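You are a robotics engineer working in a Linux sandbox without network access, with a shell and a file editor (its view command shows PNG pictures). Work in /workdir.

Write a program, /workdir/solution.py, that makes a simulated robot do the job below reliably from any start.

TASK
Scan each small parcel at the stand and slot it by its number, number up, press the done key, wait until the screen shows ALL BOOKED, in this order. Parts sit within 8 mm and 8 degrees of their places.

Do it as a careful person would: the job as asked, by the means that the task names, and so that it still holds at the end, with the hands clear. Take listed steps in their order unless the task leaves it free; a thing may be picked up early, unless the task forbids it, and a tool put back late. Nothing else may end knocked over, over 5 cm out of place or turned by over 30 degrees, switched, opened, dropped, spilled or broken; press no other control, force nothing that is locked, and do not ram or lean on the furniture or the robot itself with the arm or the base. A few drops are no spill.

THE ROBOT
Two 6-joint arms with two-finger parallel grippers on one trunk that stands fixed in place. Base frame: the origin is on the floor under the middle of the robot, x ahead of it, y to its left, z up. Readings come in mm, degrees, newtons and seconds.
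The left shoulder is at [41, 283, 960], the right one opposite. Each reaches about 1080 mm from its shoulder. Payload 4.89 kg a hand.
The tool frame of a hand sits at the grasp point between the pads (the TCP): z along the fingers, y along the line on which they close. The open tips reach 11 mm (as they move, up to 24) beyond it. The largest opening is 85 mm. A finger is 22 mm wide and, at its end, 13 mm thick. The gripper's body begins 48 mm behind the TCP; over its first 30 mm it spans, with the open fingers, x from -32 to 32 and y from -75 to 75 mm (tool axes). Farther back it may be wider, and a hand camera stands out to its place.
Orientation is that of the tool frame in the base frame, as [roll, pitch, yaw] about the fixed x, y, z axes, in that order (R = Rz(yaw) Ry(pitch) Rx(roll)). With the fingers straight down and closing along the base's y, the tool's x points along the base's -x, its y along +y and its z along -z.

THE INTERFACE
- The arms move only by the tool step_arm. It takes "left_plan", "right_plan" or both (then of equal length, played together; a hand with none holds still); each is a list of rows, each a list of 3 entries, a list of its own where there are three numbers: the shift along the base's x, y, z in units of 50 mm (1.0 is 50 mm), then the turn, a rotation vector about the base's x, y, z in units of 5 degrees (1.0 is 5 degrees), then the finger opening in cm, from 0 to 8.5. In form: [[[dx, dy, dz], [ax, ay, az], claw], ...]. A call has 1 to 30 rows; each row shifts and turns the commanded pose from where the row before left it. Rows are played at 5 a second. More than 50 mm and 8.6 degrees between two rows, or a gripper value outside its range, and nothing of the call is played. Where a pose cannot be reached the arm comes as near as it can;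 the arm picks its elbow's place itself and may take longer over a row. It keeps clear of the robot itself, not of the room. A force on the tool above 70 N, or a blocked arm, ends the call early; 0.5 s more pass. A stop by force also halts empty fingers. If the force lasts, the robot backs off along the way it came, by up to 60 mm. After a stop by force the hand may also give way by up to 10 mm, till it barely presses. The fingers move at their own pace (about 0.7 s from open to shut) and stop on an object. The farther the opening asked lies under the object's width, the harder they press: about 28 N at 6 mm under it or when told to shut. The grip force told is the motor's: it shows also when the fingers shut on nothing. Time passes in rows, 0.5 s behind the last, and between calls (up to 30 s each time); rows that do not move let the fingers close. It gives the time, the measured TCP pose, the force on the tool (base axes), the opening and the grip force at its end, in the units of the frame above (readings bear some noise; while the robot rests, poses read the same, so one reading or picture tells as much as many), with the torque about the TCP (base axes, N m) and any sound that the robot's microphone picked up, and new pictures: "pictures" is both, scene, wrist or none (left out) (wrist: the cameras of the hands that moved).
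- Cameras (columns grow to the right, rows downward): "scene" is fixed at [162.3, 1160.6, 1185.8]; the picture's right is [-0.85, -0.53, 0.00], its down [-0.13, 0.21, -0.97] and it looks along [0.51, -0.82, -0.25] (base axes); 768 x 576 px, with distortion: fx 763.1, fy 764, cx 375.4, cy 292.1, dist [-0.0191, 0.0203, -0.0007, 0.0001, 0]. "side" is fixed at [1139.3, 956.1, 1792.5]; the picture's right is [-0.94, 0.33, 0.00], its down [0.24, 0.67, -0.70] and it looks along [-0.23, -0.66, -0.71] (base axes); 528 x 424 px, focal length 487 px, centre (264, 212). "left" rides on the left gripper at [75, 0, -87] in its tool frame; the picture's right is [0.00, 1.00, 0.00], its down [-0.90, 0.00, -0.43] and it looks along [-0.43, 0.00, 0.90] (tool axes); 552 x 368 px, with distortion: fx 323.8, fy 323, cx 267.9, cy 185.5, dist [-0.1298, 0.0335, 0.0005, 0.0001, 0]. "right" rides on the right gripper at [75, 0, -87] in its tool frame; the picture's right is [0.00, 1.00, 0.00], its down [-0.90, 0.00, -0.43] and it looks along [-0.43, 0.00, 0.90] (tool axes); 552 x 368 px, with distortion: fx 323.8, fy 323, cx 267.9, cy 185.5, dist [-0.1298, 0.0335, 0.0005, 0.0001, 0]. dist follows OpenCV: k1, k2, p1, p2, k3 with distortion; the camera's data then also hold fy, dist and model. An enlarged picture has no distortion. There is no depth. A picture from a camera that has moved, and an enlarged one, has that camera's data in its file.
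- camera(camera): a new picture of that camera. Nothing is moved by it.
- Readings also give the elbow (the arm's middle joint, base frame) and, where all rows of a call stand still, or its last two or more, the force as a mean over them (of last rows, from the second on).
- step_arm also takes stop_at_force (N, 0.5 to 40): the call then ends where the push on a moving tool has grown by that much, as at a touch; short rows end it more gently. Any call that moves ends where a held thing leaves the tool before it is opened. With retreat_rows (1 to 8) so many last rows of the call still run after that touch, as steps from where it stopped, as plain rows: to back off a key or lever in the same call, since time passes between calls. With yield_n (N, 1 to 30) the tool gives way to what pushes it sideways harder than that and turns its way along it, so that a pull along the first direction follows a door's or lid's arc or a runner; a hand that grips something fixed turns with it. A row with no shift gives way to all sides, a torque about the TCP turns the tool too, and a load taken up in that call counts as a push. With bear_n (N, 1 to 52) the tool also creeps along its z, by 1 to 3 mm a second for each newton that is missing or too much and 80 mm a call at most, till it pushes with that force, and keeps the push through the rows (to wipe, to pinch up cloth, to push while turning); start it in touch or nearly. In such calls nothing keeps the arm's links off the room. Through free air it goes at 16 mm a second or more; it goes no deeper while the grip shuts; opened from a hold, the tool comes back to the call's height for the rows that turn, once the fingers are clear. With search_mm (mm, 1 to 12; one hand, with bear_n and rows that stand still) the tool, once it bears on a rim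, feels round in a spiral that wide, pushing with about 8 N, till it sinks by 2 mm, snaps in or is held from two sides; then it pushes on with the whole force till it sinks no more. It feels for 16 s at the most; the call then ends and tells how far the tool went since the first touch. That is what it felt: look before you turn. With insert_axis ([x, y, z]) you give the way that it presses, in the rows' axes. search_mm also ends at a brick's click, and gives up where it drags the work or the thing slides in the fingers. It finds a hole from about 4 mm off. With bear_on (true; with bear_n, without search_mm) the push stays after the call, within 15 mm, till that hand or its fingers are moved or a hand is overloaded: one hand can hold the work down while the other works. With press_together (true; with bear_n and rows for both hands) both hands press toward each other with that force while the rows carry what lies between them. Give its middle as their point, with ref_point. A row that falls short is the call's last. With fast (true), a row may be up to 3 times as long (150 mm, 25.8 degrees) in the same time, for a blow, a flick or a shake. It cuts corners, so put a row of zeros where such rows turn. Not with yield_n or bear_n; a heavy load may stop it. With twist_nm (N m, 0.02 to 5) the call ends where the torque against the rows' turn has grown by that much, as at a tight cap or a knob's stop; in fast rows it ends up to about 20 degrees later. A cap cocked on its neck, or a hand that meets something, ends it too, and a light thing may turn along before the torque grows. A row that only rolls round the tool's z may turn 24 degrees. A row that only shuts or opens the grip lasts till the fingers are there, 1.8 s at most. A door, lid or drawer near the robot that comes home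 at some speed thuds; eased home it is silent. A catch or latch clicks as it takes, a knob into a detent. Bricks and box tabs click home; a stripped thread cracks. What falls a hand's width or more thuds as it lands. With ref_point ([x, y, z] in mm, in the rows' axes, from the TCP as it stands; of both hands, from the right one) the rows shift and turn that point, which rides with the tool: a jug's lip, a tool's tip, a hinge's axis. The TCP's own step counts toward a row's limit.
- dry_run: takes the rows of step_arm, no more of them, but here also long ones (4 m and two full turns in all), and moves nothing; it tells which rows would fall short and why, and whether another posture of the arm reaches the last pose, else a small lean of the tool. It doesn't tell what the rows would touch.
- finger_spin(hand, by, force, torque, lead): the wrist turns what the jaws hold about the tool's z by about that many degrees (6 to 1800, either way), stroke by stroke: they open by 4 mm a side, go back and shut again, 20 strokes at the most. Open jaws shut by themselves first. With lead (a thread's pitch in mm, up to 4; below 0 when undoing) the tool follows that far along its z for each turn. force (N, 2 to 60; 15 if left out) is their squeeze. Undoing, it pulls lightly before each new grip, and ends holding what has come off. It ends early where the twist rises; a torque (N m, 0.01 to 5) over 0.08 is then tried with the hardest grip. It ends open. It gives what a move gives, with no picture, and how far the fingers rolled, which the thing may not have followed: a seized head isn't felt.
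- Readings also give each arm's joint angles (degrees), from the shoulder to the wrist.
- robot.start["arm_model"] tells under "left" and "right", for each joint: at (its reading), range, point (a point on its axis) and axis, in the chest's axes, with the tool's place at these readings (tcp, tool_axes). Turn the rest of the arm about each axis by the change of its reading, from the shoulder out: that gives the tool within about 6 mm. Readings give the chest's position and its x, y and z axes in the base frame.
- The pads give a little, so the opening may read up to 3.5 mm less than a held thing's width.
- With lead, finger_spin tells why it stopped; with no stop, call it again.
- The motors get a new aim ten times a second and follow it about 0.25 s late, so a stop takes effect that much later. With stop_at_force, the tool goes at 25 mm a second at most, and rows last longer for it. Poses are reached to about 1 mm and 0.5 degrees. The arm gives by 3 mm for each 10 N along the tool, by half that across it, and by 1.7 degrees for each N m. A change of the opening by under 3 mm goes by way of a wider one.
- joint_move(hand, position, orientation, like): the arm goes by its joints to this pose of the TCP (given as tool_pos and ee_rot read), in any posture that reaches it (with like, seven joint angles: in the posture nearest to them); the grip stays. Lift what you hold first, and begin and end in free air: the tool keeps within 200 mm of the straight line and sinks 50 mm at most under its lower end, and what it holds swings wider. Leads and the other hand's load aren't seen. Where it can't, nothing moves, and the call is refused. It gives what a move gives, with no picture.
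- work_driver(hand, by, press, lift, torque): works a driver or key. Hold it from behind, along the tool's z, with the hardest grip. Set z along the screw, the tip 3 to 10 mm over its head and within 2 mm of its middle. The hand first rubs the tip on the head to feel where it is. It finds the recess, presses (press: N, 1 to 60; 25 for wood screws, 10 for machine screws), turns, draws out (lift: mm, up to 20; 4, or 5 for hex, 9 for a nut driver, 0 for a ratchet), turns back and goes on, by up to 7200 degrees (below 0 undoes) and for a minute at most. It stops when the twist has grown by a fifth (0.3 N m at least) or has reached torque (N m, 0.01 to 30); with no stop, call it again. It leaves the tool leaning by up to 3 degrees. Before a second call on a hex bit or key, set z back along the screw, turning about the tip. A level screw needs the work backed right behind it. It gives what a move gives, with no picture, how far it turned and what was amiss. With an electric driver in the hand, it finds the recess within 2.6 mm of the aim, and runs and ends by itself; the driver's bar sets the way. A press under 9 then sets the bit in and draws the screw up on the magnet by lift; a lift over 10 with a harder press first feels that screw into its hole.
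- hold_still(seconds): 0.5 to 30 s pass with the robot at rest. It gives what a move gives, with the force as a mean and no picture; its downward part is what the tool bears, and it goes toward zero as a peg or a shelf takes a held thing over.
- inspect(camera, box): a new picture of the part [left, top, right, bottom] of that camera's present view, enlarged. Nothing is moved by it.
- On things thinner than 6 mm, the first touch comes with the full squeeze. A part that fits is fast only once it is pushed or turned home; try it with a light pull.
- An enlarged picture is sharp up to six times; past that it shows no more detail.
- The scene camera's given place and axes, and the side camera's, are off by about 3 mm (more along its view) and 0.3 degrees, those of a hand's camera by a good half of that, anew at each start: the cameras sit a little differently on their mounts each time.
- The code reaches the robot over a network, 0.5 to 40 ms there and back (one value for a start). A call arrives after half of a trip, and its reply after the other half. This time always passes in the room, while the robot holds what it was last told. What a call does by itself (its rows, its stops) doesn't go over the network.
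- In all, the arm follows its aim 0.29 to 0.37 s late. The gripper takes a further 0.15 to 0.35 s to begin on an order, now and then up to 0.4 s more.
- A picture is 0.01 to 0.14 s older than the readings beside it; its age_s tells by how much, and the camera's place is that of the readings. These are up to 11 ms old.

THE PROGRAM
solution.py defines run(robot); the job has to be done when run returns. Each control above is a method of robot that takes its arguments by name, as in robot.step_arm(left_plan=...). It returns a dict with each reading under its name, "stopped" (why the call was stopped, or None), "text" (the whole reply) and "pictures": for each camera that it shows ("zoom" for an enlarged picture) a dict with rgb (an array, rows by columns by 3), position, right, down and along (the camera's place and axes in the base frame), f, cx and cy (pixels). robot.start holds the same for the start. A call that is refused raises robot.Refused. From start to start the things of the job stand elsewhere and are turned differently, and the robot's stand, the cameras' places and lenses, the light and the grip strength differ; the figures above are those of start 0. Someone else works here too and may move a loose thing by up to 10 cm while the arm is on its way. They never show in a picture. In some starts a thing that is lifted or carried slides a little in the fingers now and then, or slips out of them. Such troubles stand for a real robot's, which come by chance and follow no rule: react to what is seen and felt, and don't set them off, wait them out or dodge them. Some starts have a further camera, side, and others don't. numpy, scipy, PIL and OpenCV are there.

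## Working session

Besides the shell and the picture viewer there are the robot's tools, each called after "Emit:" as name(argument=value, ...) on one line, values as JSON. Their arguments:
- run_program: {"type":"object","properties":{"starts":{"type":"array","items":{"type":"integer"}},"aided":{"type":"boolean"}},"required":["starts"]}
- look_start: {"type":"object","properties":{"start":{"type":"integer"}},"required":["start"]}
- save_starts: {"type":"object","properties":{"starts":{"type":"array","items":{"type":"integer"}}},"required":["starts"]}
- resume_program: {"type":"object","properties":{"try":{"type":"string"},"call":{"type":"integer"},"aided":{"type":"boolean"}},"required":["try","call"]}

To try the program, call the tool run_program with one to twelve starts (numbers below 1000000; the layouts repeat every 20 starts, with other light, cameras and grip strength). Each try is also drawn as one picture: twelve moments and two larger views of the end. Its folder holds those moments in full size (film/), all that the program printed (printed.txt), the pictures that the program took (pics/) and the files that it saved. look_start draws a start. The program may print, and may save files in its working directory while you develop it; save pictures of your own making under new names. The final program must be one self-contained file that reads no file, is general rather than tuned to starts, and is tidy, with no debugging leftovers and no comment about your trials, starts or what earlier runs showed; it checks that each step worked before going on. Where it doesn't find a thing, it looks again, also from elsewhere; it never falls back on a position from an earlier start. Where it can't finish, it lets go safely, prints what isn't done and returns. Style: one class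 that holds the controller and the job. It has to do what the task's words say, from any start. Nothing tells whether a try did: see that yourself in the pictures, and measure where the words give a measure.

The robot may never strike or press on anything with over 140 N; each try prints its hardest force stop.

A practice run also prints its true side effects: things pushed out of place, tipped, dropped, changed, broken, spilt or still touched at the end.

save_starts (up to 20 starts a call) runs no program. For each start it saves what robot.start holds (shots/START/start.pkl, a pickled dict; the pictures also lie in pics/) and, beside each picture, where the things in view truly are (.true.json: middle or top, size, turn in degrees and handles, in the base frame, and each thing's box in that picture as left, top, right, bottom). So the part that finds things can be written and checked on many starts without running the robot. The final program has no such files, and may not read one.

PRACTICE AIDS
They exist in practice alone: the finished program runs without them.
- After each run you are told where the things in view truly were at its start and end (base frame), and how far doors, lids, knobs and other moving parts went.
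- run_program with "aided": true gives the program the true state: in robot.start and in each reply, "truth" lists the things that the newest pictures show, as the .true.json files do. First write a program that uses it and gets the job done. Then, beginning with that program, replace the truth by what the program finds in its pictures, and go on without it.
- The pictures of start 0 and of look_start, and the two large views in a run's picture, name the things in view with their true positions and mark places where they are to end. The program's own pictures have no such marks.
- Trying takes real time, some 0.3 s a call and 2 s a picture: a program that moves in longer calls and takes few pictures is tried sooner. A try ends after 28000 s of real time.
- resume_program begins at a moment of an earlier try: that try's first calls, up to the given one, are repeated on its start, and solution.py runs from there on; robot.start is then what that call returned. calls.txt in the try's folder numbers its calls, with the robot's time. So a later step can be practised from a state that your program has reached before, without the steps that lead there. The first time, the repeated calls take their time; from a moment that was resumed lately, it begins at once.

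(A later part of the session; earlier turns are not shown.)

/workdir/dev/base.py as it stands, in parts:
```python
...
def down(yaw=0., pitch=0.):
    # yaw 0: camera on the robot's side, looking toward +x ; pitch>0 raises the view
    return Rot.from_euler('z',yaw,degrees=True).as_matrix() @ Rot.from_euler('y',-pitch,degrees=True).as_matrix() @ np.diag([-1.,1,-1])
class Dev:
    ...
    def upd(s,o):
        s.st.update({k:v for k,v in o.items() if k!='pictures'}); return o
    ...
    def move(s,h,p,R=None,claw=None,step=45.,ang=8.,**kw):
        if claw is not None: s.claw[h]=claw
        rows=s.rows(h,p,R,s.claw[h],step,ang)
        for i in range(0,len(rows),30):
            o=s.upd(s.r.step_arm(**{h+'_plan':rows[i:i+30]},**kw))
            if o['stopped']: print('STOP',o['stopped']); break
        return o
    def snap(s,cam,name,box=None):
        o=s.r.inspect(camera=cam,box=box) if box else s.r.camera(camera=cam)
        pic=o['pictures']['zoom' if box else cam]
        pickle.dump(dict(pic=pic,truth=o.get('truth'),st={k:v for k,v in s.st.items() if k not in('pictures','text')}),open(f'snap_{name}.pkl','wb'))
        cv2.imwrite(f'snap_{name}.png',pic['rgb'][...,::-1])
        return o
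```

Emit:
run_program(starts=[0], aided=true)

```text
start 0: the program ran to its end; ended at 20 s after 26 calls; force stops 0; side effects: none; picture: runs/003_start0/film.png
truly, at the start (base frame, mm): small parcel middle [827.0, -8.0, 776.0], turned 71.0 degrees; small parcel middle [681.0, -53.0, 783.0], turned -27.0 degrees; small parcel middle [733.0, -199.0, 780.0], turned 174.0 degrees; small parcel middle [694.0, -275.0, 777.0], turned -179.0 degrees; small parcel middle [700.0, -387.0, 784.0], turned -1.0 degrees; small parcel middle [945.0, -20.0, 781.0], turned 24.0 degrees; small parcel middle [887.0, -126.0, 778.0], turned 174.0 degrees; small parcel middle [878.0, -195.0, 785.0], turned 180.0 degrees; small parcel middle [893.0, -334.0, 782.0], turned 9.0 degrees; small parcel middle [859.0, -415.0, 779.0], turned 173.0 degrees; done key middle [723.0, 60.0, 764.0], slid to -0.0 (shut 0.0, open 3.0); arrivals screen middle [1125.0, -170.0, 870.0], turned -90.0 degrees
truly, at the end (base frame, mm): small parcel middle [827.0, -8.0, 776.0], turned 71.0 degrees; small parcel middle [681.0, -53.0, 783.0], turned -27.0 degrees; small parcel middle [733.0, -199.0, 780.0], turned 174.0 degrees; small parcel middle [694.0, -275.0, 777.0], turned -179.0 degrees; small parcel middle [700.0, -387.0, 784.0], turned -1.0 degrees; small parcel middle [945.0, -20.0, 781.0], turned 24.0 degrees; small parcel middle [887.0, -126.0, 778.0], turned 174.0 degrees; small parcel middle [878.0, -195.0, 785.0], turned 180.0 degrees; small parcel middle [893.0, -334.0, 782.0], turned 9.0 degrees; small parcel middle [859.0, -415.0, 779.0], turned 173.0 degrees; done key middle [723.0, 60.0, 764.0], slid to -0.0 (shut 0.0, open 3.0); arrivals screen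 middle [1125.0, -170.0, 870.0], turned -90.0 degrees; track roller middle [735.0, 616.0, 766.0], turned -90.0 degrees
truly, parts that move: done key slides from 0 (shut) to 3 (open) mm: -0 at the start, -0 to -0 on the way, -0 at the end
joint 3 at its end (1 is at the shoulder); short by 51.0 mm and 3.0 degrees; no clear posture reaches the last pose from here)
[900, 500, 850] right hand would fall short: row 3, 4, 5 (row 3: joint 3 at its end (1 is at the shoulder); short by 100.0 mm and 5.0 degrees; no clear posture reaches the last pose from here)
[900, 400, 950] right hand would fall short: row 3, 4, 5 (row 3: joint 3 at its end (1 is at the shoulder); short by 66.0 mm and 4.0 degrees; no clear posture reaches the last pose from here)
{'stopped': None, 'text': 'every row is in reach', 'every row is in reach': '', 'truth': [{'name': 'small parcel', 'centre': [827.0, -8.0, 776.0], 'size': [114.0, 42.0, 72.0], 'yaw': 71.0, 'tilt': 0, 'foot_top_z': [740.0, 812.0]}, {'name': 'small parcel', 'centre': [681.0, -53.0, 783.0], 'size': [118.0, 44.0, 86.0], 'yaw': -27.0, 'tilt': 0, 'foot_top_z': [740.0, 826.0]}, {'name': 'small parcel', 'centre': [733.0, -199.0, 780.0], 'size': [121.0, 45.0, 80.0], 'yaw': 174.0, 'tilt': 0, 'foot_top_z': [740.0, 820.0]}, {'name': 'small parcel', 'centre': [694.0, -275.0, 777.0], 'size': [125.0, 46.0, 74.0], 'yaw': -179.0, 'tilt': 0, 'foot_top_z': [740.0, 814.0]}, {'name': 'small parcel', 'centre': [700.0, -387.0, 784.0], 'size': [116.0, 42.0, 88.0], 'yaw': -1.0, 'tilt': 0, 'foot_top_z': [740.0, 828.0]}, {'name': 'small parcel', 'centre': [945.0, -20.0, 781.0], 'size': [120.0, 44.0, 82.0], 'yaw': 24.0, 'tilt': 0, 'foot_top_z': [740.0, 822.0]}, {'name': 'small parcel', 'centre': [887.0, -126.0, 778.0], 'size': [124.0, 45.0, 76.0], 'yaw': 174.0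, 'tilt': 0, 'foot_top_z': [740.0, 816.0]}, {'name': 'small parcel', 'centre': [878.0, -195.0, 785.0], 'size': [115.0, 46.0, 90.0], 'yaw': 180.0, 'tilt': 0, 'foot_top_z': [740.0, 830.0]}, {'name': 'small parcel', 'centre': [893.0, -334.0, 782.0], 'size': [119.0, 42.0, 84.0], 'yaw': 9.0, 'tilt': 0, 'foot_top_z': [740.0, 824.0]}, {'name': 'small parcel', 'centre': [859.0, -415.0, 779.0], 'size': [122.0, 44.0, 78.0], 'yaw': 173.0, 'tilt': 0, 'foot_top_z': [740.0, 818.0]}, {'name': 'done key', 'centre': [723.0, 60.0, 764.0], 'moves': 'slides', 'axis': [0.0, 0.0, -1.0], 'now': -0.0, 'shut_open': [0.0, 3.0]}, {'name': 'arrivals screen', 'centre': [1125.0, -170.0, 870.0], 'size': [222.0, 90.0, 260.0], 'yaw': -90.0, 'tilt': 0, 'foot_top_z': [740.0, 1000.0]}, {'name': 'track roller', 'centre': [735.0, 616.0, 766.0], 'size': [25.0, 196.0, 25.0], 'yaw': -90.0, 'tilt': 0, 'foot_top_z': [754.0, 778.0]}], 'pictures': {}}
19.902806758880615
```

```bash
cd /workdir/runs/003_start0; ls . *; head -c 3500 printed.txt; cat > /workdir/dev/mont.py <<'EOF'
import sys,cv2,numpy as np
def mont(files,out,cols=3,w=552):
    ims=[]
    for f in files:
        im=cv2.imread(f) if isinstance(f,str) else f
        im=cv2.resize(im,(w,int(im.shape[0]*w/im.shape[1])),interpolation=cv2.INTER_AREA if im.shape[1]>w else cv2.INTER_CUBIC)
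        if isinstance(f,str): cv2.putText(im,f.split('/')[-1][:-4],(3,14),0,0.5,(0,255,255),1)
        ims.append(im)
    rows=[]
    for i in range(0,len(ims),cols):
        r=ims[i:i+cols]; H=max(x.shape[0] for x in r)
        r=[np.pad(x,((0,H-x.shape[0]),(0,0),(0,0))) for x in r]+[np.zeros((H,w,3),np.uint8)]*(cols-len(r))
        rows.append(np.hstack(r))
    cv2.imwrite(out,np.vstack(rows))
if __name__=='__main__': mont(sys.argv[4:],sys.argv[1],int(sys.argv[2]),int(sys.argv[3]))
EOF
python3 /workdir/dev/mont.py /tmp/a.png 3 552 $(find . -name 'snap_*.png' | sort)
```

```text
calls.txt
film.png
printed.txt
snap_par.pkl
snap_par.png
snap_par3.pkl
snap_par3.png
snap_scan0.pkl
snap_scan0.png
snap_scan1.pkl
snap_scan1.png
snap_scan2.pkl
snap_scan2.png
snap_scan3.pkl
snap_scan3.png
snap_scan3z.pkl
snap_scan3z.png
snap_scan4.pkl
snap_scan4.png
snap_screen.pkl
snap_screen.png
snap_tray.pkl
snap_tray.png
snap_trayz.pkl
snap_trayz.png
solution.py

.:
calls.txt
film
film.png
pics
printed.txt
snap_par.pkl
snap_par.png
snap_par3.pkl
snap_par3.png
snap_scan0.pkl
snap_scan0.png
snap_scan1.pkl
snap_scan1.png
snap_scan2.pkl
snap_scan2.png
snap_scan3.pkl
snap_scan3.png
snap_scan3z.pkl
snap_scan3z.png
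snap_scan4.pkl
snap_scan4.png
snap_screen.pkl
snap_screen.png
snap_tray.pkl
snap_tray.png
snap_trayz.pkl
snap_trayz.png
solution.py

film:
00_0s.png
01_0s.png
02_7s.png
03_7s.png
04_7s.png
05_13s.png
06_13s.png
07_20s.png
08_20s.png
09_20s.png
10_20s.png
11_20s.png

pics:
000_left.json
000_left.png
000_right.json
000_right.png
000_scene.json
000_scene.png
000_side.json
000_side.png
002_left.json
002_left.png
003_zoom.json
003_zoom.png
005_left.json
005_left.png
007_left.json
007_left.png
010_left.json
010_left.png
012_left.json
012_left.png
013_zoom.json
013_zoom.png
015_left.json
015_left.png
019_right.json
019_right.png
021_right.json
021_right.png
024_right.json
024_right.png
time_s: 1.5
left_tool_pos: [800.2, 277.8, 1080.3]
left_ee_rot: [-179.9, -0.1, 180.0]
left_ft_force: [-0.2, 0.0, -0.8]
left_moment: [0.02, 0.01, 0.0]
left_gripper_width: 85.3
left_grip_force: 0.1
left_joint angles: [0.6, 36.1, 0.0, 51.1, 87.1, 89.9, 0.6]
left_elbow: [310.5, 409.9, 1302.1]
right_tool_pos: [654.0, -430.6, 1066.9]
right_ee_rot: [180.0, 0.0, -180.0]
right_ft_force: [1.0, 0.1, 0.7]
right_moment: [0.01, 0.02, 0.02]
right_gripper_width: 85.3
right_grip_force: 0.0
right_joint angles: [-14.0, 12.6, 0.0, 87.1, 99.7, 90.0, -14.1]
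right_elbow: [149.2, -436.6, 1374.8]
left joints allow a turn about the tool's z of: [170.0, -170.0]
chest position: [0.0, -0.1, 960.0]
chest axes: [[1.0, 0.0, 0.0], [0.0, 1.0, 0.0001], [0.0, -0.0001, 1.0]]
dict_keys(['stopped', 'text', 'time_s', 'left_tool_pos', 'left_ee_rot', 'left_ft_force', 'left_moment', 'left_gripper_width', 'left_grip_force', 'left_joint angles', 'left_elbow', 'right_tool_pos', 'right_ee_rot', 'right_ft_force', 'right_moment', 'right_gripper_width', 'right_grip_force', 'right_joint angles', 'right_elbow', "left joints allow a turn about the tool's z of", 'chest position', 'chest axes', 'truth', 'pictures'])
taken
dict_keys(['stopped', 'text', 'taken', 'truth', 'pictures'])
1.41 times; it has an f, cx and cy of its own {'position': array([ 726. ,  278.4, 1167. ]), 'right': array([-2.0e-04,  1.0e+00, -2.1e-03]), 'down': array([0.9036, 0.0012, 0.4285]), 'along': array([ 0.4285, -0.0017, -0.9036]), 'f': 456.9, 'cx': 256.1, 'cy': 288.9, 'age_s': 0.025, 'rgb': (372, 552, 3)}
time_s: 12.9
left_tool_pos: [699.6, 296.3, 1076.8]
left_ee_rot: [180.0, -0.1, 179.9]
left_ft_force: [0.5, -0.2, -0.3]
left_moment: [0.0, 0.0, 0.01]
left_gripper_width: 85.3
left_grip_force: 0.1
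left_joint angles: [-0.9, 20.4, 0.0, 75.4, 95.7, 90.0, -1.0]
left_elbow: [206.0, 415.6, 1359.9]
right_tool_pos: [654.2, -430.6, 1066.7]
right_ee_rot: [180.0, 0.0, -180.0]
right_ft_force: [-0.4, -0.5, 0.1]
right_moment: [0.0, 0.0, -0.03]
right_gripper_width: 85.3
right_grip_force: 0.0
right_joint angles: [-14.1, 12.6, 0.0, 87.1, 99.7, 90.0, -14.1]
right_elbow: [149.8, -436.3, 1374.8]
left joints allow a turn about the tool's z of: [170.0, -170.0]
chest position: [0.0, 0.0, 960.0]
chest axes: [[1.0, 0.0, 0.0], [0.0, 1.0, 0.0001], [0.0, -0.0001, 1.0]]
[900, 300, 850] right hand would fall short: row 3, 4, 5 (row 3: joint 3 at its end (1 is at the shoulder); short by 5.0 mm and 0.0 degrees; no clear posture reaches the last pose from here)
[900, 400, 850] right hand would fall short: row 3, 4, 5 (row 3: joint 3 at its end (1 is at the shoulder); short by 51.0 mm and 3.0 degrees; no clear posture reaches the last pose from here)
[900, 500, 850] right hand would fall short: row 3, 4, 5 (row 3: joint 3 at its end (1 is at the shoulder); short by 100.0 mm and 5.0 degrees; no clear posture reaches the last pose from here)
[900, 400, 950] right hand would fall short: row 3, 4, 5 (row 3: joint 3 at its end (1 is at the shoulder); short by 66.0 mm and 4.0 degrees; no clear posture reaches the last pose from here)
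{'stopped': None, 'text': 'every row is in reach', 'every row is in reach': '', 'truth': [{'name': 'small parcel', 'centre': [827.0, -8.0, 776.0], 'size': [114.0, 42.0, 72.0], 'yaw': 71.0, 'tilt': 0, 'foot_top_z': [740.0, 812.0]}, {'name': 'small parcel', 'centre': [681.0, -53.0, 783.0], 'size': [118.0, 44.0, 86.0], 'yaw': -27.0, 'tilt': 0, 'foot_top_z': [740.0, 826.0]}, {'name': 'small parcel', 'centre': [733.0, -199.0, 780.0], '
```

View /tmp/a.png

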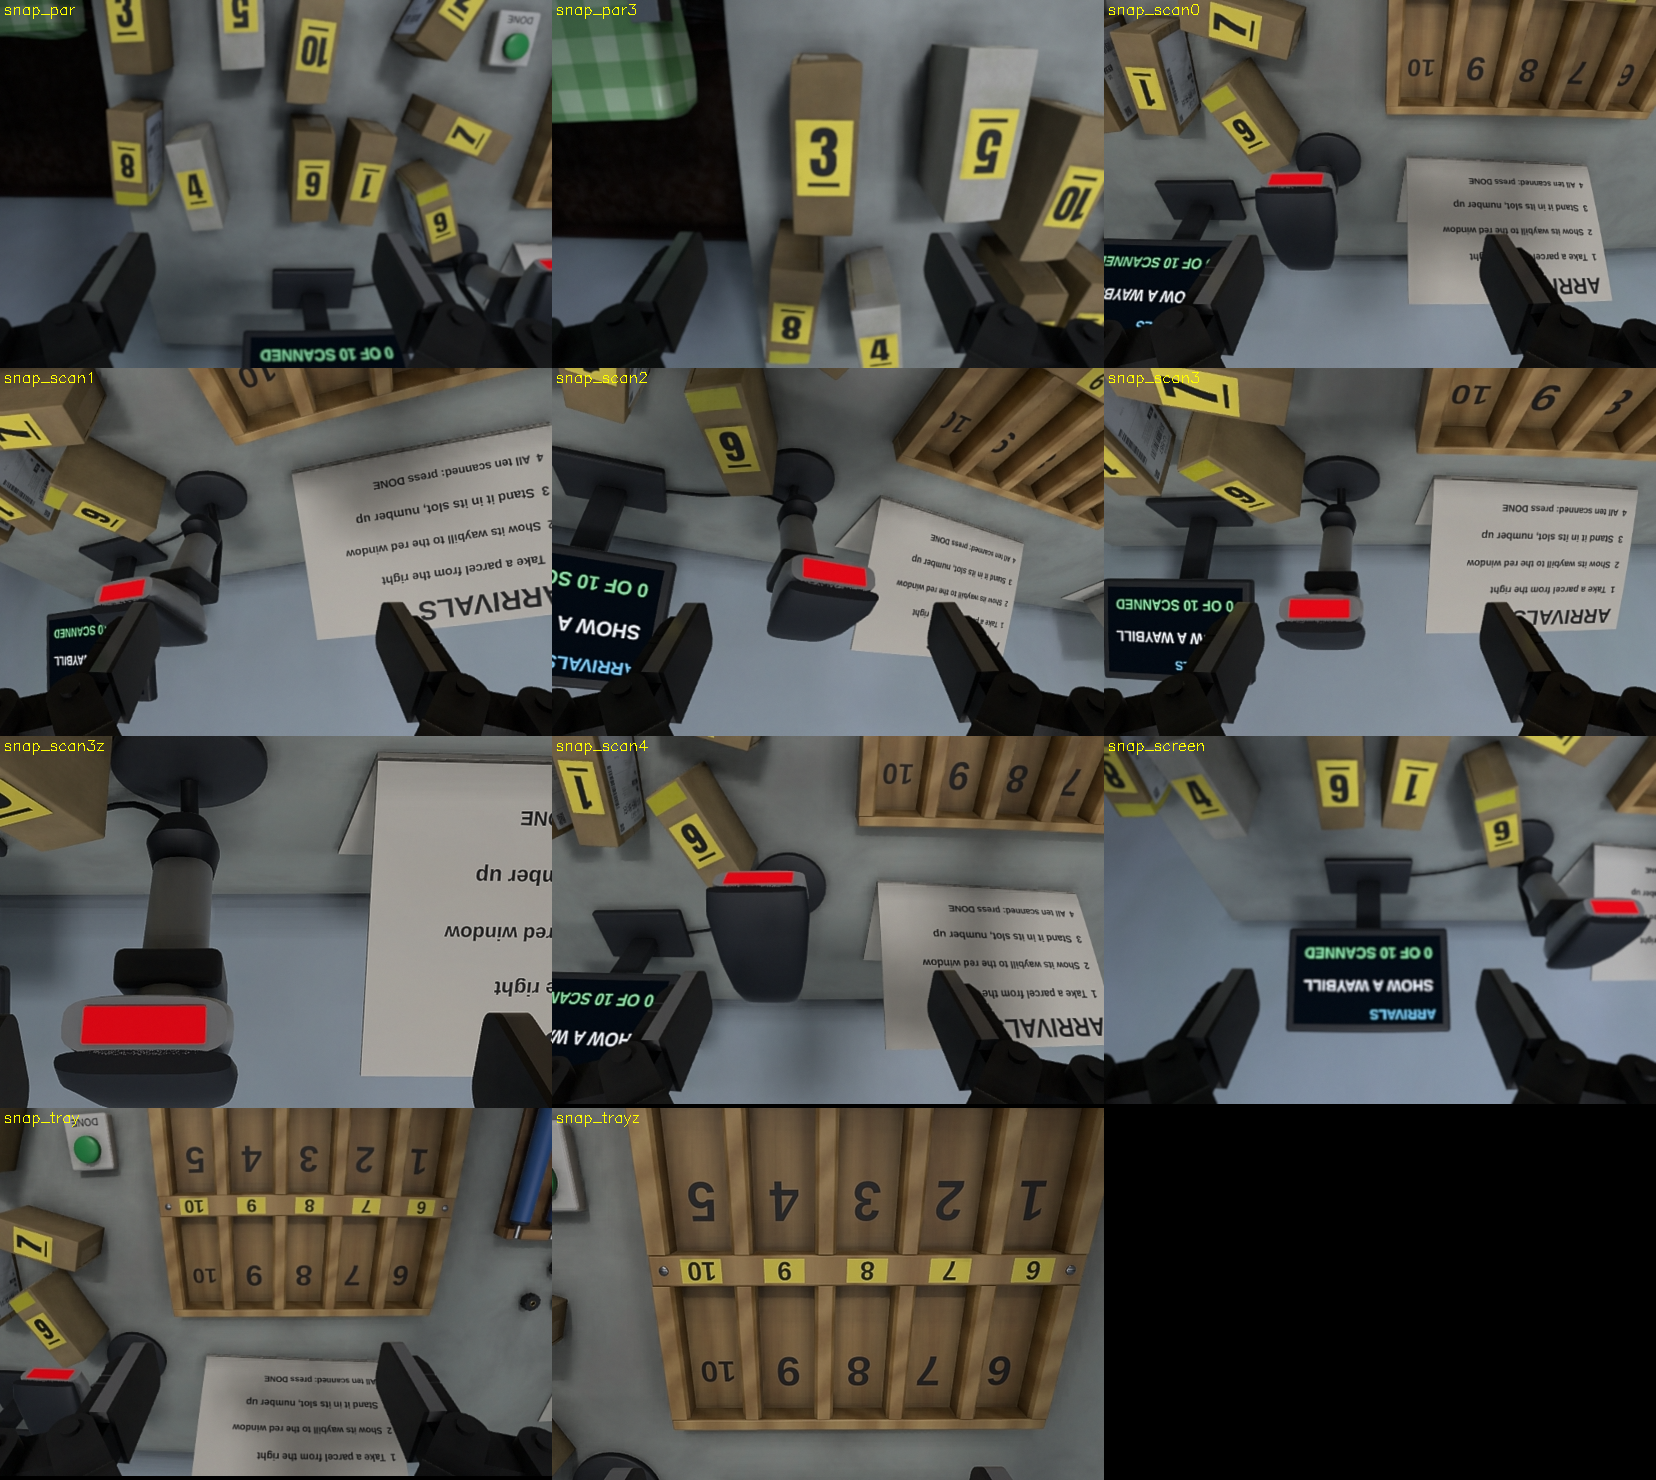

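```bash
cd /workdir; cat > dev/geo.py <<'EOF'
import numpy as np,cv2,pickle,json
def load(f): return pickle.load(open(f,'rb'))
def loadpic(png):
    p=json.load(open(png[:-4]+'.json')); p={k:(np.array(v,float) if isinstance(v,list) else v) for k,v in p.items()}
    p['rgb']=cv2.imread(png)[...,::-1].copy(); return p
def axes(p): return np.array([p['right'],p['down'],p['along']])
def project(p,X):
    X=np.asarray(X,float); c=(X-p['position'])@axes(p).T
    x=c[...,0]/c[...,2]; y=c[...,1]/c[...,2]
    if 'dist' in p:
        k1,k2,p1,p2,k3=p['dist']; r2=x*x+y*y; g=1+r2*(k1+r2*(k2+r2*k3))
        x,y=x*g+2*p1*x*y+p2*(r2+2*x*x), y*g+p1*(r2+2*y*y)+2*p2*x*y
    return np.stack([p['f']*x+p['cx'],p.get('fy',p['f'])*y+p['cy']],-1)
def rays(p,uv):
    uv=np.asarray(uv,float).reshape(-1,1,2)
    K=np.array([[p['f'],0,p['cx']],[0,p.get('fy',p['f']),p['cy']],[0,0,1]])
    n=cv2.undistortPointsIter(uv,K,np.array(p.get('dist',np.zeros(5)),float),None,None,(3,30,1e-9)).reshape(-1,2)
    d=np.c_[n,np.ones(len(n))]@axes(p); return d/np.linalg.norm(d,axis=1,keepdims=True)
def onplane(p,uv,z):
    d=rays(p,uv); return p['position']+d*((z-p['position'][2])/d[:,2])[:,None]
def tri(obs):
    A=np.zeros((3,3));b=np.zeros(3)
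    for p,uv in obs:
        d=rays(p,uv)[0]; M=np.eye(3)-np.outer(d,d); A+=M; b+=M@p['position']
    X=np.linalg.solve(A,b)
    return X,[np.round(project(p,X)-uv,1) for p,uv in obs]
def patch(p,o,u,v,w,h,s):
    a=(np.arange(int(w*s))+.5)/s-w/2; b=(np.arange(int(h*s))+.5)/s-h/2
    X=np.asarray(o,float)+a[None,:,None]*np.asarray(u,float)+b[:,None,None]*np.asarray(v,float)
    m=project(p,X).astype(np.float32)
    return cv2.remap(p['rgb'],m[...,0],m[...,1],cv2.INTER_LINEAR)
EOF
cd runs/003_start0; cat > /tmp/t.py <<'EOF'
import sys; sys.path.insert(0,'/workdir/dev')
from geo import *
np.set_printoptions(precision=1,suppress=True)
obs=[[] for _ in range(4)]
for n in ['scan0','scan2','scan3','scan3z','scan4','screen','tray']:
    p=load(f'snap_{n}.pkl')['pic']; im=p['rgb'].astype(int)
    m=((im[...,0]-im[...,1]>100)&(im[...,0]-im[...,2]>100)).astype(np.uint8)
    c=max(cv2.findContours(m,0,1)[0],key=len).reshape(-1,2).astype(float)
    print(n,np.median(im[m>0],0))
    cs=[c[np.argmax(c@d)]+.5*np.array(d) for d in([-1,-1],[1,-1],[1,1],[-1,1])]
    for k in range(4): obs[k].append((p,cs[k]))
for k in range(4): print(tri(obs[k]))
p=load('snap_trayz.pkl')['pic']; q=loadpic('pics/000_left.png'); t=load('snap_tray.pkl')['pic']
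def tags(p):
    hsv=cv2.cvtColor(p['rgb'],cv2.COLOR_RGB2HSV); m=cv2.inRange(hsv,(23,110,90),(35,255,255))
    return [np.array(cv2.minAreaRect(c)[0]) for c in cv2.findContours(m,0,1)[0] if cv2.contourArea(c)>200]
for a in tags(p):
    X=onplane(p,a,770)[0]
    b=min(tags(q),key=lambda b:np.linalg.norm(onplane(q,b,770)[0]-X))
    print(tri([(p,a),(q,b)]))
for z in (770,):
    cv2.imwrite('/tmp/a.png',np.hstack([patch(x,[790,290,z],[0,-1,0],[-1,0,0],440,380,2) for x in (q,t)])[...,::-1])
EOF
python3 /tmp/t.py
```

```text
scan0 [222.   9.  22.]
scan2 [224.   8.  22.]
scan3 [227.   9.  22.]
scan3z [215.   7.  20.]
scan4 [221.   9.  21.]
screen [227.  11.  27.]
tray [203.   9.  20.]
(array([927.4,  37. , 922.4]), [array([-0.1,  0.3]), array([ 0.1, -0.2]), array([-1.3, -0.3]), array([-1.4, -2.2]), array([ 0.5, -0.3]), array([0.8, 1.8]), array([ 0.8, -0.2])])
(array([927.1,  82.6, 923.1]), [array([0.4, 0.4]), array([0.5, 0.4]), array([-0.8, -1.1]), array([-1.7, -0.4]), array([0.2, 0.4]), array([ 0.8, -0.3]), array([-0.2,  0.6])])
(array([929. ,  82.4, 935.2]), [array([0.8, 0.1]), array([-0.9,  0.1]), array([-0.2, -1.7]), array([-1.6, -2.9]), array([-0.2,  0.7]), array([2.4, 0.6]), array([-1. ,  0.9])])
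(array([928.6,  36.7, 934.9]), [array([0.5, 0.6]), array([-0.4, -0.6]), array([-0.6, -1.7]), array([-1.4, -4. ]), array([-0. ,  0.3]), array([2.3, 1.9]), array([-0.7,  0.5])])
(array([795.3, 187.2, 772.2]), [array([ 0.3, -0.2]), array([-0.2,  0.1])])
(array([794.4, 397.5, 772.3]), [array([ 0.1, -0. ]), array([-0.1,  0. ])])
(array([794.4, 326.9, 772.7]), [array([ 0.1, -0. ]), array([-0.,  0.])])
(array([794.1, 257.1, 774.2]), [array([ 0.2, -0.1]), array([-0.1,  0.1])])
(array([794.4, 468. , 770.6]), [array([-0.2,  0.1]), array([ 0.1, -0. ])])
```

View /tmp/a.png

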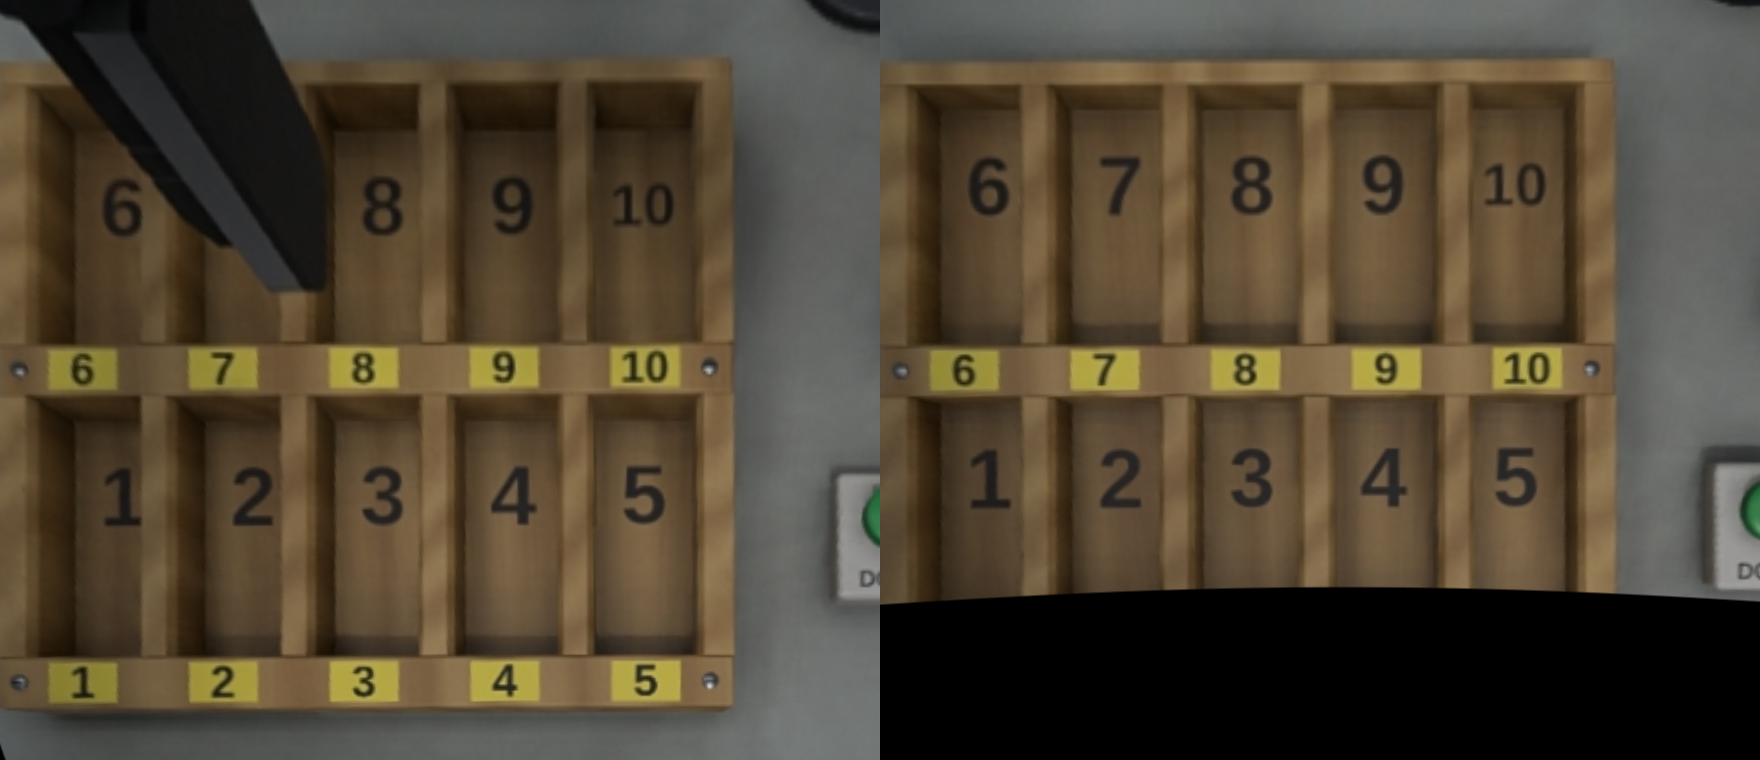

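```bash
cd /workdir; cat dev/base.py > solution.py; cat >> solution.py <<'EOF'
def brief(o,h='left'):
    print(o['time_s'],o[h+'_tool_pos'],o[h+'_ee_rot'],o[h+'_ft_force'],o[h+'_moment'],o[h+'_gripper_width'],o[h+'_grip_force'],{k:v for k,v in o.items() if not k.startswith(('left_','right_','chest','truth','pict','text','time','left j','right j'))})
def still(d,h,n=2,claw=None):
    if claw is not None: d.claw[h]=claw
    return d.upd(d.r.step_arm(**{h+'_plan':[[[0,0,0],[0,0,0],d.claw[h]]]*n}))
def run(robot):
    d=Dev(robot); h='left'
    d.move('right',[500,-550,1050],down(0))
    d.move(h,[681,-53,920],down(-27),claw=6); brief(still(d,h)); d.snap(h,'a_pre')
    brief(d.move(h,[681,-53,812],down(-27),stop_at_force=10))
    brief(still(d,h,1,0)); d.snap(h,'b_grip')
    brief(d.move(h,[681,-53,940])); brief(still(d,h,4)); d.snap(h,'c_lift')
    brief(d.move(h,[640,60,945],down(90)))
    for x in range(660,840,20):
        brief(d.move(h,[x,60,945],down(90)))
    d.snap('scene','d_scene',[250,120,490,360]); d.snap('side','d_side',[90,90,330,290])
    brief(d.move(h,[760,60,945],down(-90)))
    d.snap('scene','e_scene',[250,120,490,360])
    d.move(h,[660,397,900],down(0)); brief(still(d,h)); d.snap(h,'f_back')
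    d.move(h,[716.5,397,860],down(0)); brief(still(d,h)); d.snap(h,'g_over')
    brief(d.move(h,[716.5,397,805],down(0),stop_at_force=5))
    d.snap(h,'h_in')
    brief(still(d,h,3,5.6))
    o=d.move(h,[690,397,920],down(0)); brief(o); o=d.snap(h,'i_done'); print(o['truth'][1])
    d.move('right',[800,-170,1050],down(0,35)); d.snap('right','j_screen')
    # gripper geometry: side on and face on to the scene camera
    c=robot.start['pictures']['scene']; P=c['position']+c['along']*750; P[2]=980
    az=np.degrees(np.arctan2(c['along'][1],c['along'][0]))
    for nm,yaw,cl in (('k',az,8.5),('l',az,5.5),('m',az+90,5.5)):
        d.move(h,P,down(yaw),claw=cl); still(d,h,4); d.snap('scene',nm+'_geo',[180,0,580,300])
EOF
```

```text
(no output)
```

Emit:
run_program(starts=[0], aided=true)

```text
start 0: the program ran to its end; ended at 58 s after 46 calls; force stops 0; side effects: none; picture: runs/004_start0/film.png
truly, at the start (base frame, mm): small parcel middle [827.0, -8.0, 776.0], turned 71.0 degrees; small parcel middle [681.0, -53.0, 783.0], turned -27.0 degrees; small parcel middle [733.0, -199.0, 780.0], turned 174.0 degrees; small parcel middle [694.0, -275.0, 777.0], turned -179.0 degrees; small parcel middle [700.0, -387.0, 784.0], turned -1.0 degrees; small parcel middle [945.0, -20.0, 781.0], turned 24.0 degrees; small parcel middle [887.0, -126.0, 778.0], turned 174.0 degrees; small parcel middle [878.0, -195.0, 785.0], turned 180.0 degrees; small parcel middle [893.0, -334.0, 782.0], turned 9.0 degrees; small parcel middle [859.0, -415.0, 779.0], turned 173.0 degrees; done key middle [723.0, 60.0, 764.0], slid to -0.0 (shut 0.0, open 3.0); arrivals screen middle [1125.0, -170.0, 870.0], turned -90.0 degrees
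truly, at the end (base frame, mm): small parcel middle [827.0, -8.0, 776.0], turned 71.0 degrees; small parcel middle [719.0, 396.0, 789.0], turned -1.0 degrees; small parcel middle [733.0, -199.0, 780.0], turned 174.0 degrees; small parcel middle [694.0, -275.0, 777.0], turned -179.0 degrees; small parcel middle [700.0, -387.0, 784.0], turned -1.0 degrees; small parcel middle [945.0, -20.0, 781.0], turned 24.0 degrees; small parcel middle [887.0, -126.0, 778.0], turned 174.0 degrees; small parcel middle [878.0, -195.0, 785.0], turned 180.0 degrees; small parcel middle [893.0, -334.0, 782.0], turned 9.0 degrees; small parcel middle [859.0, -415.0, 779.0], turned 173.0 degrees; done key middle [723.0, 60.0, 764.0], slid to -0.0 (shut 0.0, open 3.0); arrivals screen middle [1125.0, -170.0, 870.0], turned -90.0 degrees; track roller middle [735.0, 616.0, 766.0], turned -90.0 degrees; track roller middle [735.0, 672.0, 766.0], turned -90.0 degrees; roller holder middle [735.0, 700.0, 755.0], turned -90.0 degrees; track roller middle [735.0, 728.0, 766.0], turned -90.0 degrees
truly, parts that move: done key slides from 0 (shut) to 3 (open) mm: -0 at the start, -0 to -0 on the way, -0 at the end
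.3 27.7 {'stopped': None}
19.3 [659.8, 61.1, 945.6] [-179.8, -0.2, -90.2] [-1.0, -0.1, -1.3] [0.0, -0.01, 0.0] 43.3 28.2 {'stopped': None}
20.1 [681.5, 59.3, 945.9] [179.6, 0.0, -89.7] [0.6, 0.5, -0.6] [0.0, -0.03, 0.0] 43.3 27.5 {'stopped': None}
21.0 [698.6, 59.5, 943.9] [-179.8, -0.2, -90.2] [1.3, 0.4, -1.1] [-0.02, -0.01, 0.01] 43.3 27.9 {'stopped': None}
21.8 [719.8, 60.2, 944.8] [-179.8, -0.2, -90.2] [0.1, -0.6, -1.7] [0.01, -0.02, -0.01] 43.3 27.9 {'stopped': None}
22.6 [741.0, 59.3, 944.7] [179.9, 0.3, -89.7] [-0.3, -0.3, -1.2] [0.01, -0.01, -0.01] 43.3 27.8 {'stopped': None}
23.5 [759.4, 61.7, 946.0] [-180.0, 0.3, -90.2] [0.2, 0.3, -0.6] [0.02, -0.02, -0.01] 43.3 27.6 {'stopped': None}
24.3 [778.8, 60.2, 944.1] [179.8, -0.4, -89.7] [1.1, -0.5, -1.1] [0.03, 0.01, 0.02] 43.3 27.8 {'stopped': None}
25.1 [801.8, 59.0, 944.3] [180.0, 0.2, -90.2] [0.4, 1.3, -2.1] [-0.03, -0.01, 0.02] 43.3 27.9 {'stopped': None}
26.0 [819.7, 60.1, 945.7] [-179.7, -0.1, -89.8] [0.0, 0.5, -0.5] [0.01, 0.03, -0.04] 43.3 27.8 {'stopped': None}
28.8 [799.1, 61.4, 946.9] [179.5, -0.3, -21.1] [-0.7, -0.9, -2.3] [-0.02, -0.01, 0.0] 43.3 27.1 {'stopped': None, 'left hand out of reach, approached as far as the arm can': 'row 10 (row 10: joint 6 at its end (1 is at the shoulder); short by 3.0 mm and 8.0 degrees)'}
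34.5 [658.4, 397.3, 899.1] [-179.8, -0.1, -179.7] [-0.3, -0.7, -1.0] [-0.02, 0.0, 0.0] 43.3 27.5 {'stopped': None}
37.0 [717.6, 397.8, 860.4] [180.0, 0.2, 179.8] [0.1, 0.2, -0.8] [-0.02, 0.0, -0.04] 43.3 27.3 {'stopped': None}
STOP stopped in row 2 (left hand): the force on the tool changed by as much as was asked; the commanded pose now lies on the row's line, as far along as the tool got
39.7 [718.0, 395.8, 817.1] [180.0, 0.2, 179.8] [0.3, 0.5, 0.5] [0.02, 0.03, 0.0] 43.3 27.5 {'stopped': "stopped in row 2 (left hand): the force on the tool changed by as much as was asked; the commanded pose now lies on the row's line, as far along as the tool got", 'stopped in row 2 (left hand)': "the force on the tool changed by as much as was asked; the commanded pose now lies on the row's line, as far along as the tool got"}
41.4 [718.0, 395.8, 817.1] [180.0, 0.2, 179.8] [0.8, -0.9, 0.3] [0.01, 0.02, 0.0] 56.1 0.0 {'stopped': None}
42.8 [688.2, 397.0, 919.9] [179.9, -0.3, -179.8] [0.2, -0.5, 0.0] [0.04, -0.04, -0.02] 56.1 0.1 {'stopped': None}
{'name': 'small parcel', 'centre': [719.0, 396.0, 789.0], 'size': [118.0, 44.0, 86.0], 'yaw': -1.0, 'tilt': 0, 'foot_top_z': [746.0, 832.0]}
```

```bash
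cd /workdir/runs/004_start0; cat printed.txt | cut -c1-220; python3 /workdir/dev/mont.py /tmp/a.png 3 552 $(find . -name 'snap_[a-j]*.png' | sort)
```

```text
5.0 [681.3, -51.8, 919.7] [180.0, 0.0, 153.1] [-0.6, 0.1, -0.2] [0.03, 0.0, -0.01] 60.1 0.1 {'stopped': None}
10.0 [680.5, -52.7, 810.9] [180.0, 0.0, 153.1] [-0.3, -0.1, 0.7] [-0.01, 0.01, 0.0] 60.1 0.1 {'stopped': None}
12.1 [680.5, -52.8, 811.1] [180.0, 0.0, 153.1] [-0.8, -1.0, -1.6] [0.01, 0.01, -0.04] 43.3 28.1 {'stopped': None}
13.3 [678.9, -55.4, 939.1] [180.0, -0.1, 153.1] [0.1, -0.4, -1.9] [-0.04, 0.02, 0.01] 43.3 27.9 {'stopped': None}
14.8 [678.7, -55.5, 939.3] [180.0, 0.0, 153.1] [-1.0, 0.6, -1.2] [-0.02, 0.01, -0.04] 43.3 28.2 {'stopped': None}
18.4 [639.9, 61.2, 946.8] [180.0, 0.3, -90.2] [0.1, -0.3, -1.2] [0.0, 0.04, 0.01] 43.3 27.7 {'stopped': None}
19.3 [659.8, 61.1, 945.6] [-179.8, -0.2, -90.2] [-1.0, -0.1, -1.3] [0.0, -0.01, 0.0] 43.3 28.2 {'stopped': None}
20.1 [681.5, 59.3, 945.9] [179.6, 0.0, -89.7] [0.6, 0.5, -0.6] [0.0, -0.03, 0.0] 43.3 27.5 {'stopped': None}
21.0 [698.6, 59.5, 943.9] [-179.8, -0.2, -90.2] [1.3, 0.4, -1.1] [-0.02, -0.01, 0.01] 43.3 27.9 {'stopped': None}
21.8 [719.8, 60.2, 944.8] [-179.8, -0.2, -90.2] [0.1, -0.6, -1.7] [0.01, -0.02, -0.01] 43.3 27.9 {'stopped': None}
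22.6 [741.0, 59.3, 944.7] [179.9, 0.3, -89.7] [-0.3, -0.3, -1.2] [0.01, -0.01, -0.01] 43.3 27.8 {'stopped': None}
23.5 [759.4, 61.7, 946.0] [-180.0, 0.3, -90.2] [0.2, 0.3, -0.6] [0.02, -0.02, -0.01] 43.3 27.6 {'stopped': None}
24.3 [778.8, 60.2, 944.1] [179.8, -0.4, -89.7] [1.1, -0.5, -1.1] [0.03, 0.01, 0.02] 43.3 27.8 {'stopped': None}
25.1 [801.8, 59.0, 944.3] [180.0, 0.2, -90.2] [0.4, 1.3, -2.1] [-0.03, -0.01, 0.02] 43.3 27.9 {'stopped': None}
26.0 [819.7, 60.1, 945.7] [-179.7, -0.1, -89.8] [0.0, 0.5, -0.5] [0.01, 0.03, -0.04] 43.3 27.8 {'stopped': None}
28.8 [799.1, 61.4, 946.9] [179.5, -0.3, -21.1] [-0.7, -0.9, -2.3] [-0.02, -0.01, 0.0] 43.3 27.1 {'stopped': None, 'left hand out of reach, approached as far as the arm can': 'row 10 (row 10: joint 6 at its end (1 is at t
34.5 [658.4, 397.3, 899.1] [-179.8, -0.1, -179.7] [-0.3, -0.7, -1.0] [-0.02, 0.0, 0.0] 43.3 27.5 {'stopped': None}
37.0 [717.6, 397.8, 860.4] [180.0, 0.2, 179.8] [0.1, 0.2, -0.8] [-0.02, 0.0, -0.04] 43.3 27.3 {'stopped': None}
STOP stopped in row 2 (left hand): the force on the tool changed by as much as was asked; the commanded pose now lies on the row's line, as far along as the tool got
39.7 [718.0, 395.8, 817.1] [180.0, 0.2, 179.8] [0.3, 0.5, 0.5] [0.02, 0.03, 0.0] 43.3 27.5 {'stopped': "stopped in row 2 (left hand): the force on the tool changed by as much as was asked; the commanded pose now lies on 
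41.4 [718.0, 395.8, 817.1] [180.0, 0.2, 179.8] [0.8, -0.9, 0.3] [0.01, 0.02, 0.0] 56.1 0.0 {'stopped': None}
42.8 [688.2, 397.0, 919.9] [179.9, -0.3, -179.8] [0.2, -0.5, 0.0] [0.04, -0.04, -0.02] 56.1 0.1 {'stopped': None}
{'name': 'small parcel', 'centre': [719.0, 396.0, 789.0], 'size': [118.0, 44.0, 86.0], 'yaw': -1.0, 'tilt': 0, 'foot_top_z': [746.0, 832.0]}
```

View /tmp/a.png

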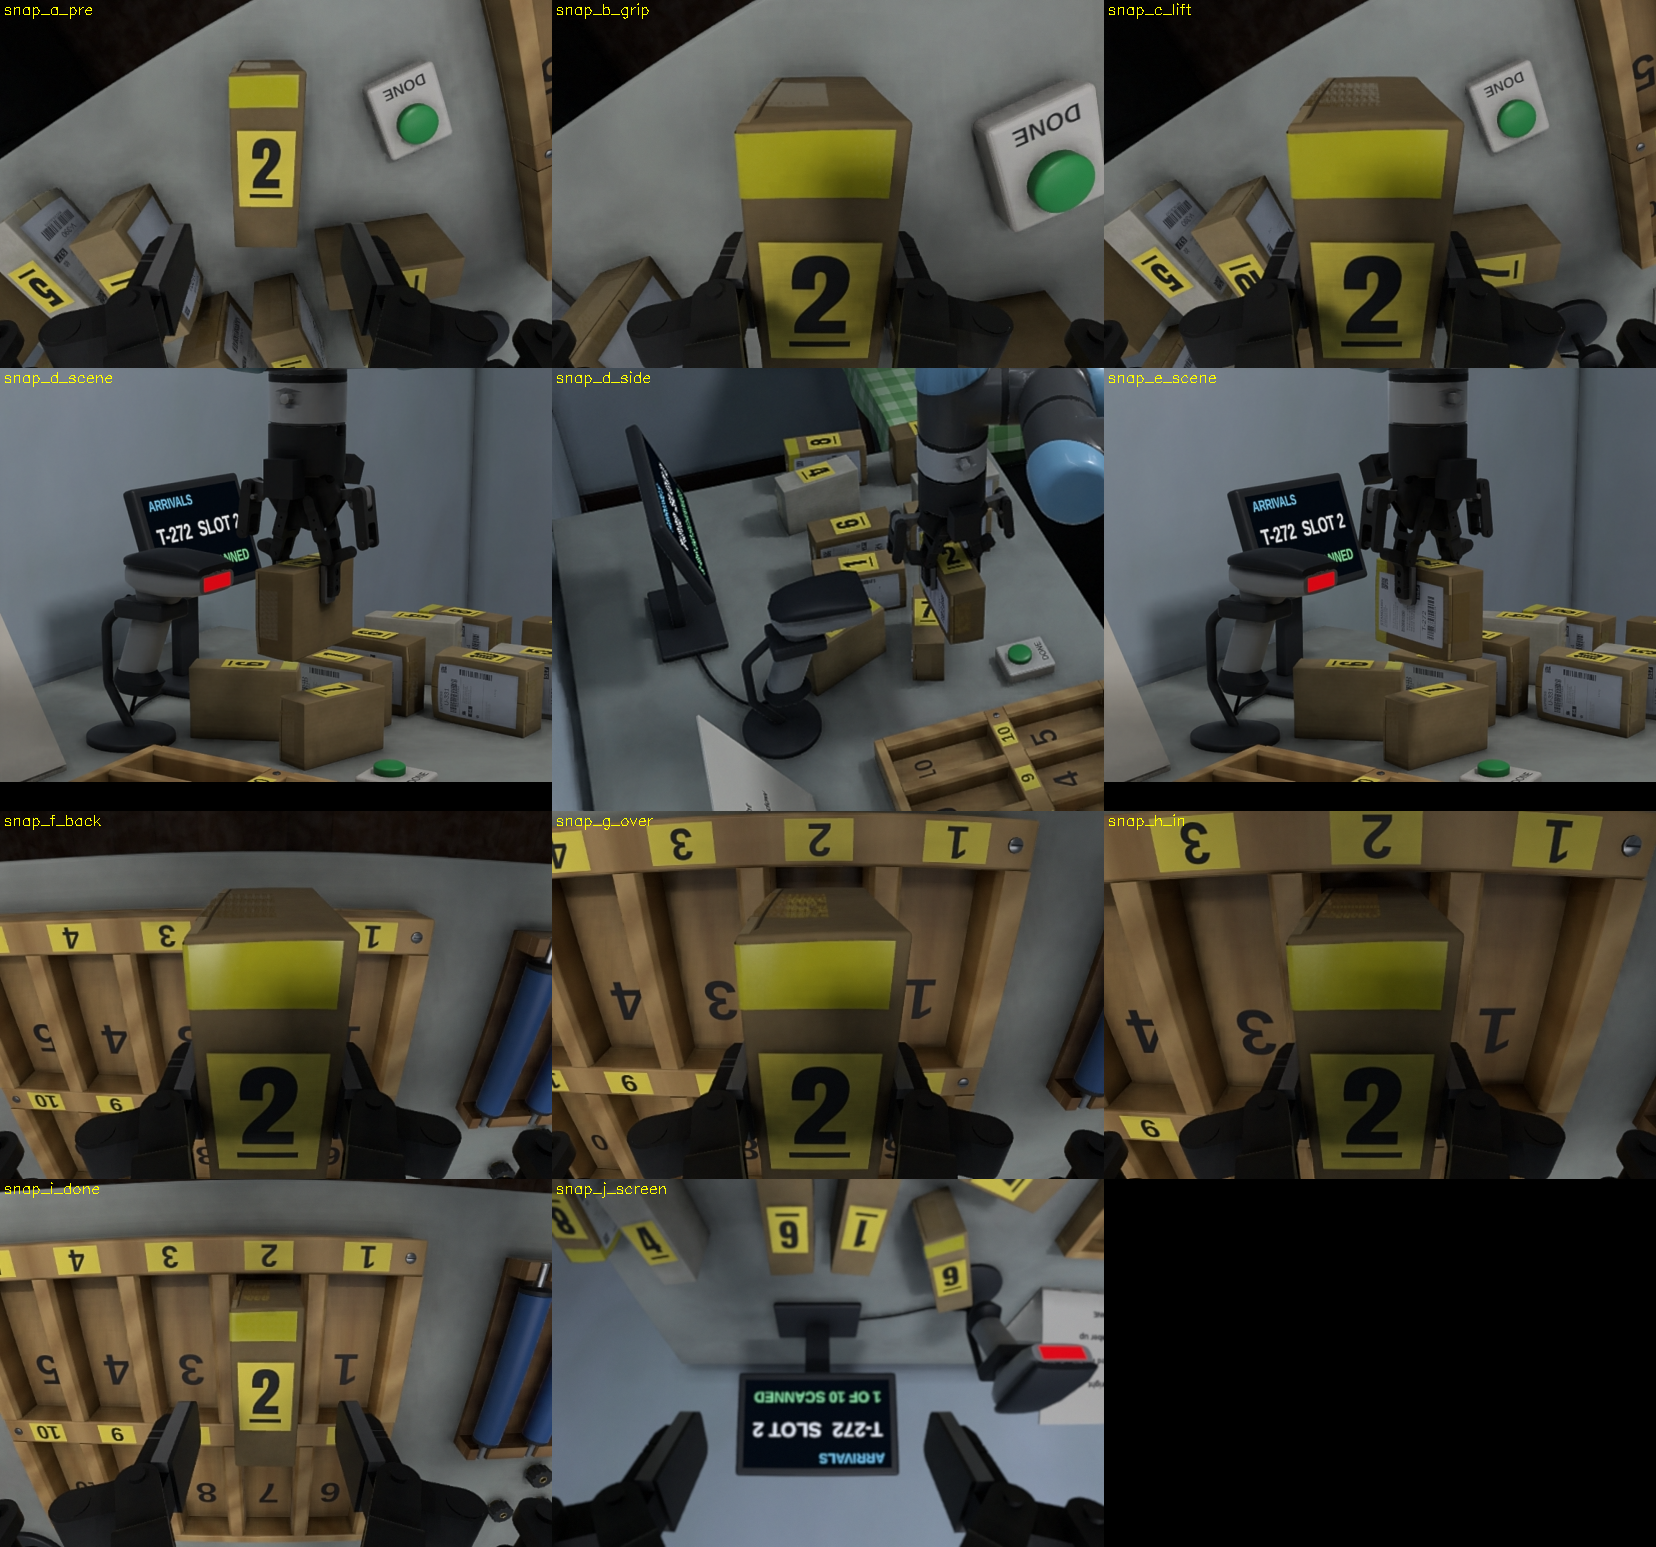

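```bash
cd /workdir/runs/004_start0; sed -n 8,22p calls.txt | cut -c1-200; cat > /tmp/t.py <<'EOF'
import sys; sys.path.insert(0,'/workdir/dev')
from geo import *
from scipy.spatial.transform import Rotation as Rot
out=[]
for n,ax in (('k',1),('l',1),('m',0)):
    d=load(f'snap_{n}_geo.pkl'); st=d['st']; R=Rot.from_euler('xyz',st['left_ee_rot'],degrees=True).as_matrix(); P=np.array(st['left_tool_pos'])
    im=patch(d['pic'],P-R[:,2]*100,R[:,ax],R[:,2],260,300,2.2)
    im=(255*(im/255.)**0.5).astype(np.uint8)[...,::-1].copy()
    for a in range(-120,121,20):
        cv2.line(im,(int((a+130)*2.2),0),(int((a+130)*2.2),999),(0,200,255) if a else (0,0,255),1); cv2.putText(im,str(a),(int((a+130)*2.2)-12,650),0,.4,(255,255,255))
    for b in range(-240,41,20):
        cv2.line(im,(0,int((b+250)*2.2)),(999,int((b+250)*2.2)),(0,200,255) if b else (0,0,255),1); cv2.putText(im,str(b),(0,int((b+250)*2.2)),0,.4,(255,255,255))
    out.append(im); print(P,st['left_gripper_width'],np.linalg.norm(P-d['pic']['position']))
cv2.imwrite('/tmp/a.png',np.hstack(out))
EOF
python3 /tmp/t.py
```

```text
8 13.3 s step_arm
9 14.8 s step_arm
10 14.8 s camera
11 18.4 s step_arm
12 19.3 s step_arm
13 20.1 s step_arm
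14 21.0 s step_arm
15 21.8 s step_arm
16 22.6 s step_arm
17 23.5 s step_arm
18 24.3 s step_arm
19 25.1 s step_arm
20 26.0 s step_arm
21 26.0 s inspect
22 26.1 s inspect
[542.8 542.1 979.6] 84.7 754.8780961188368
[543.7 542.9 980.8] 54.7 754.3502170742711
[544.1 543.9 979.4] 54.7 754.1160984888202
```

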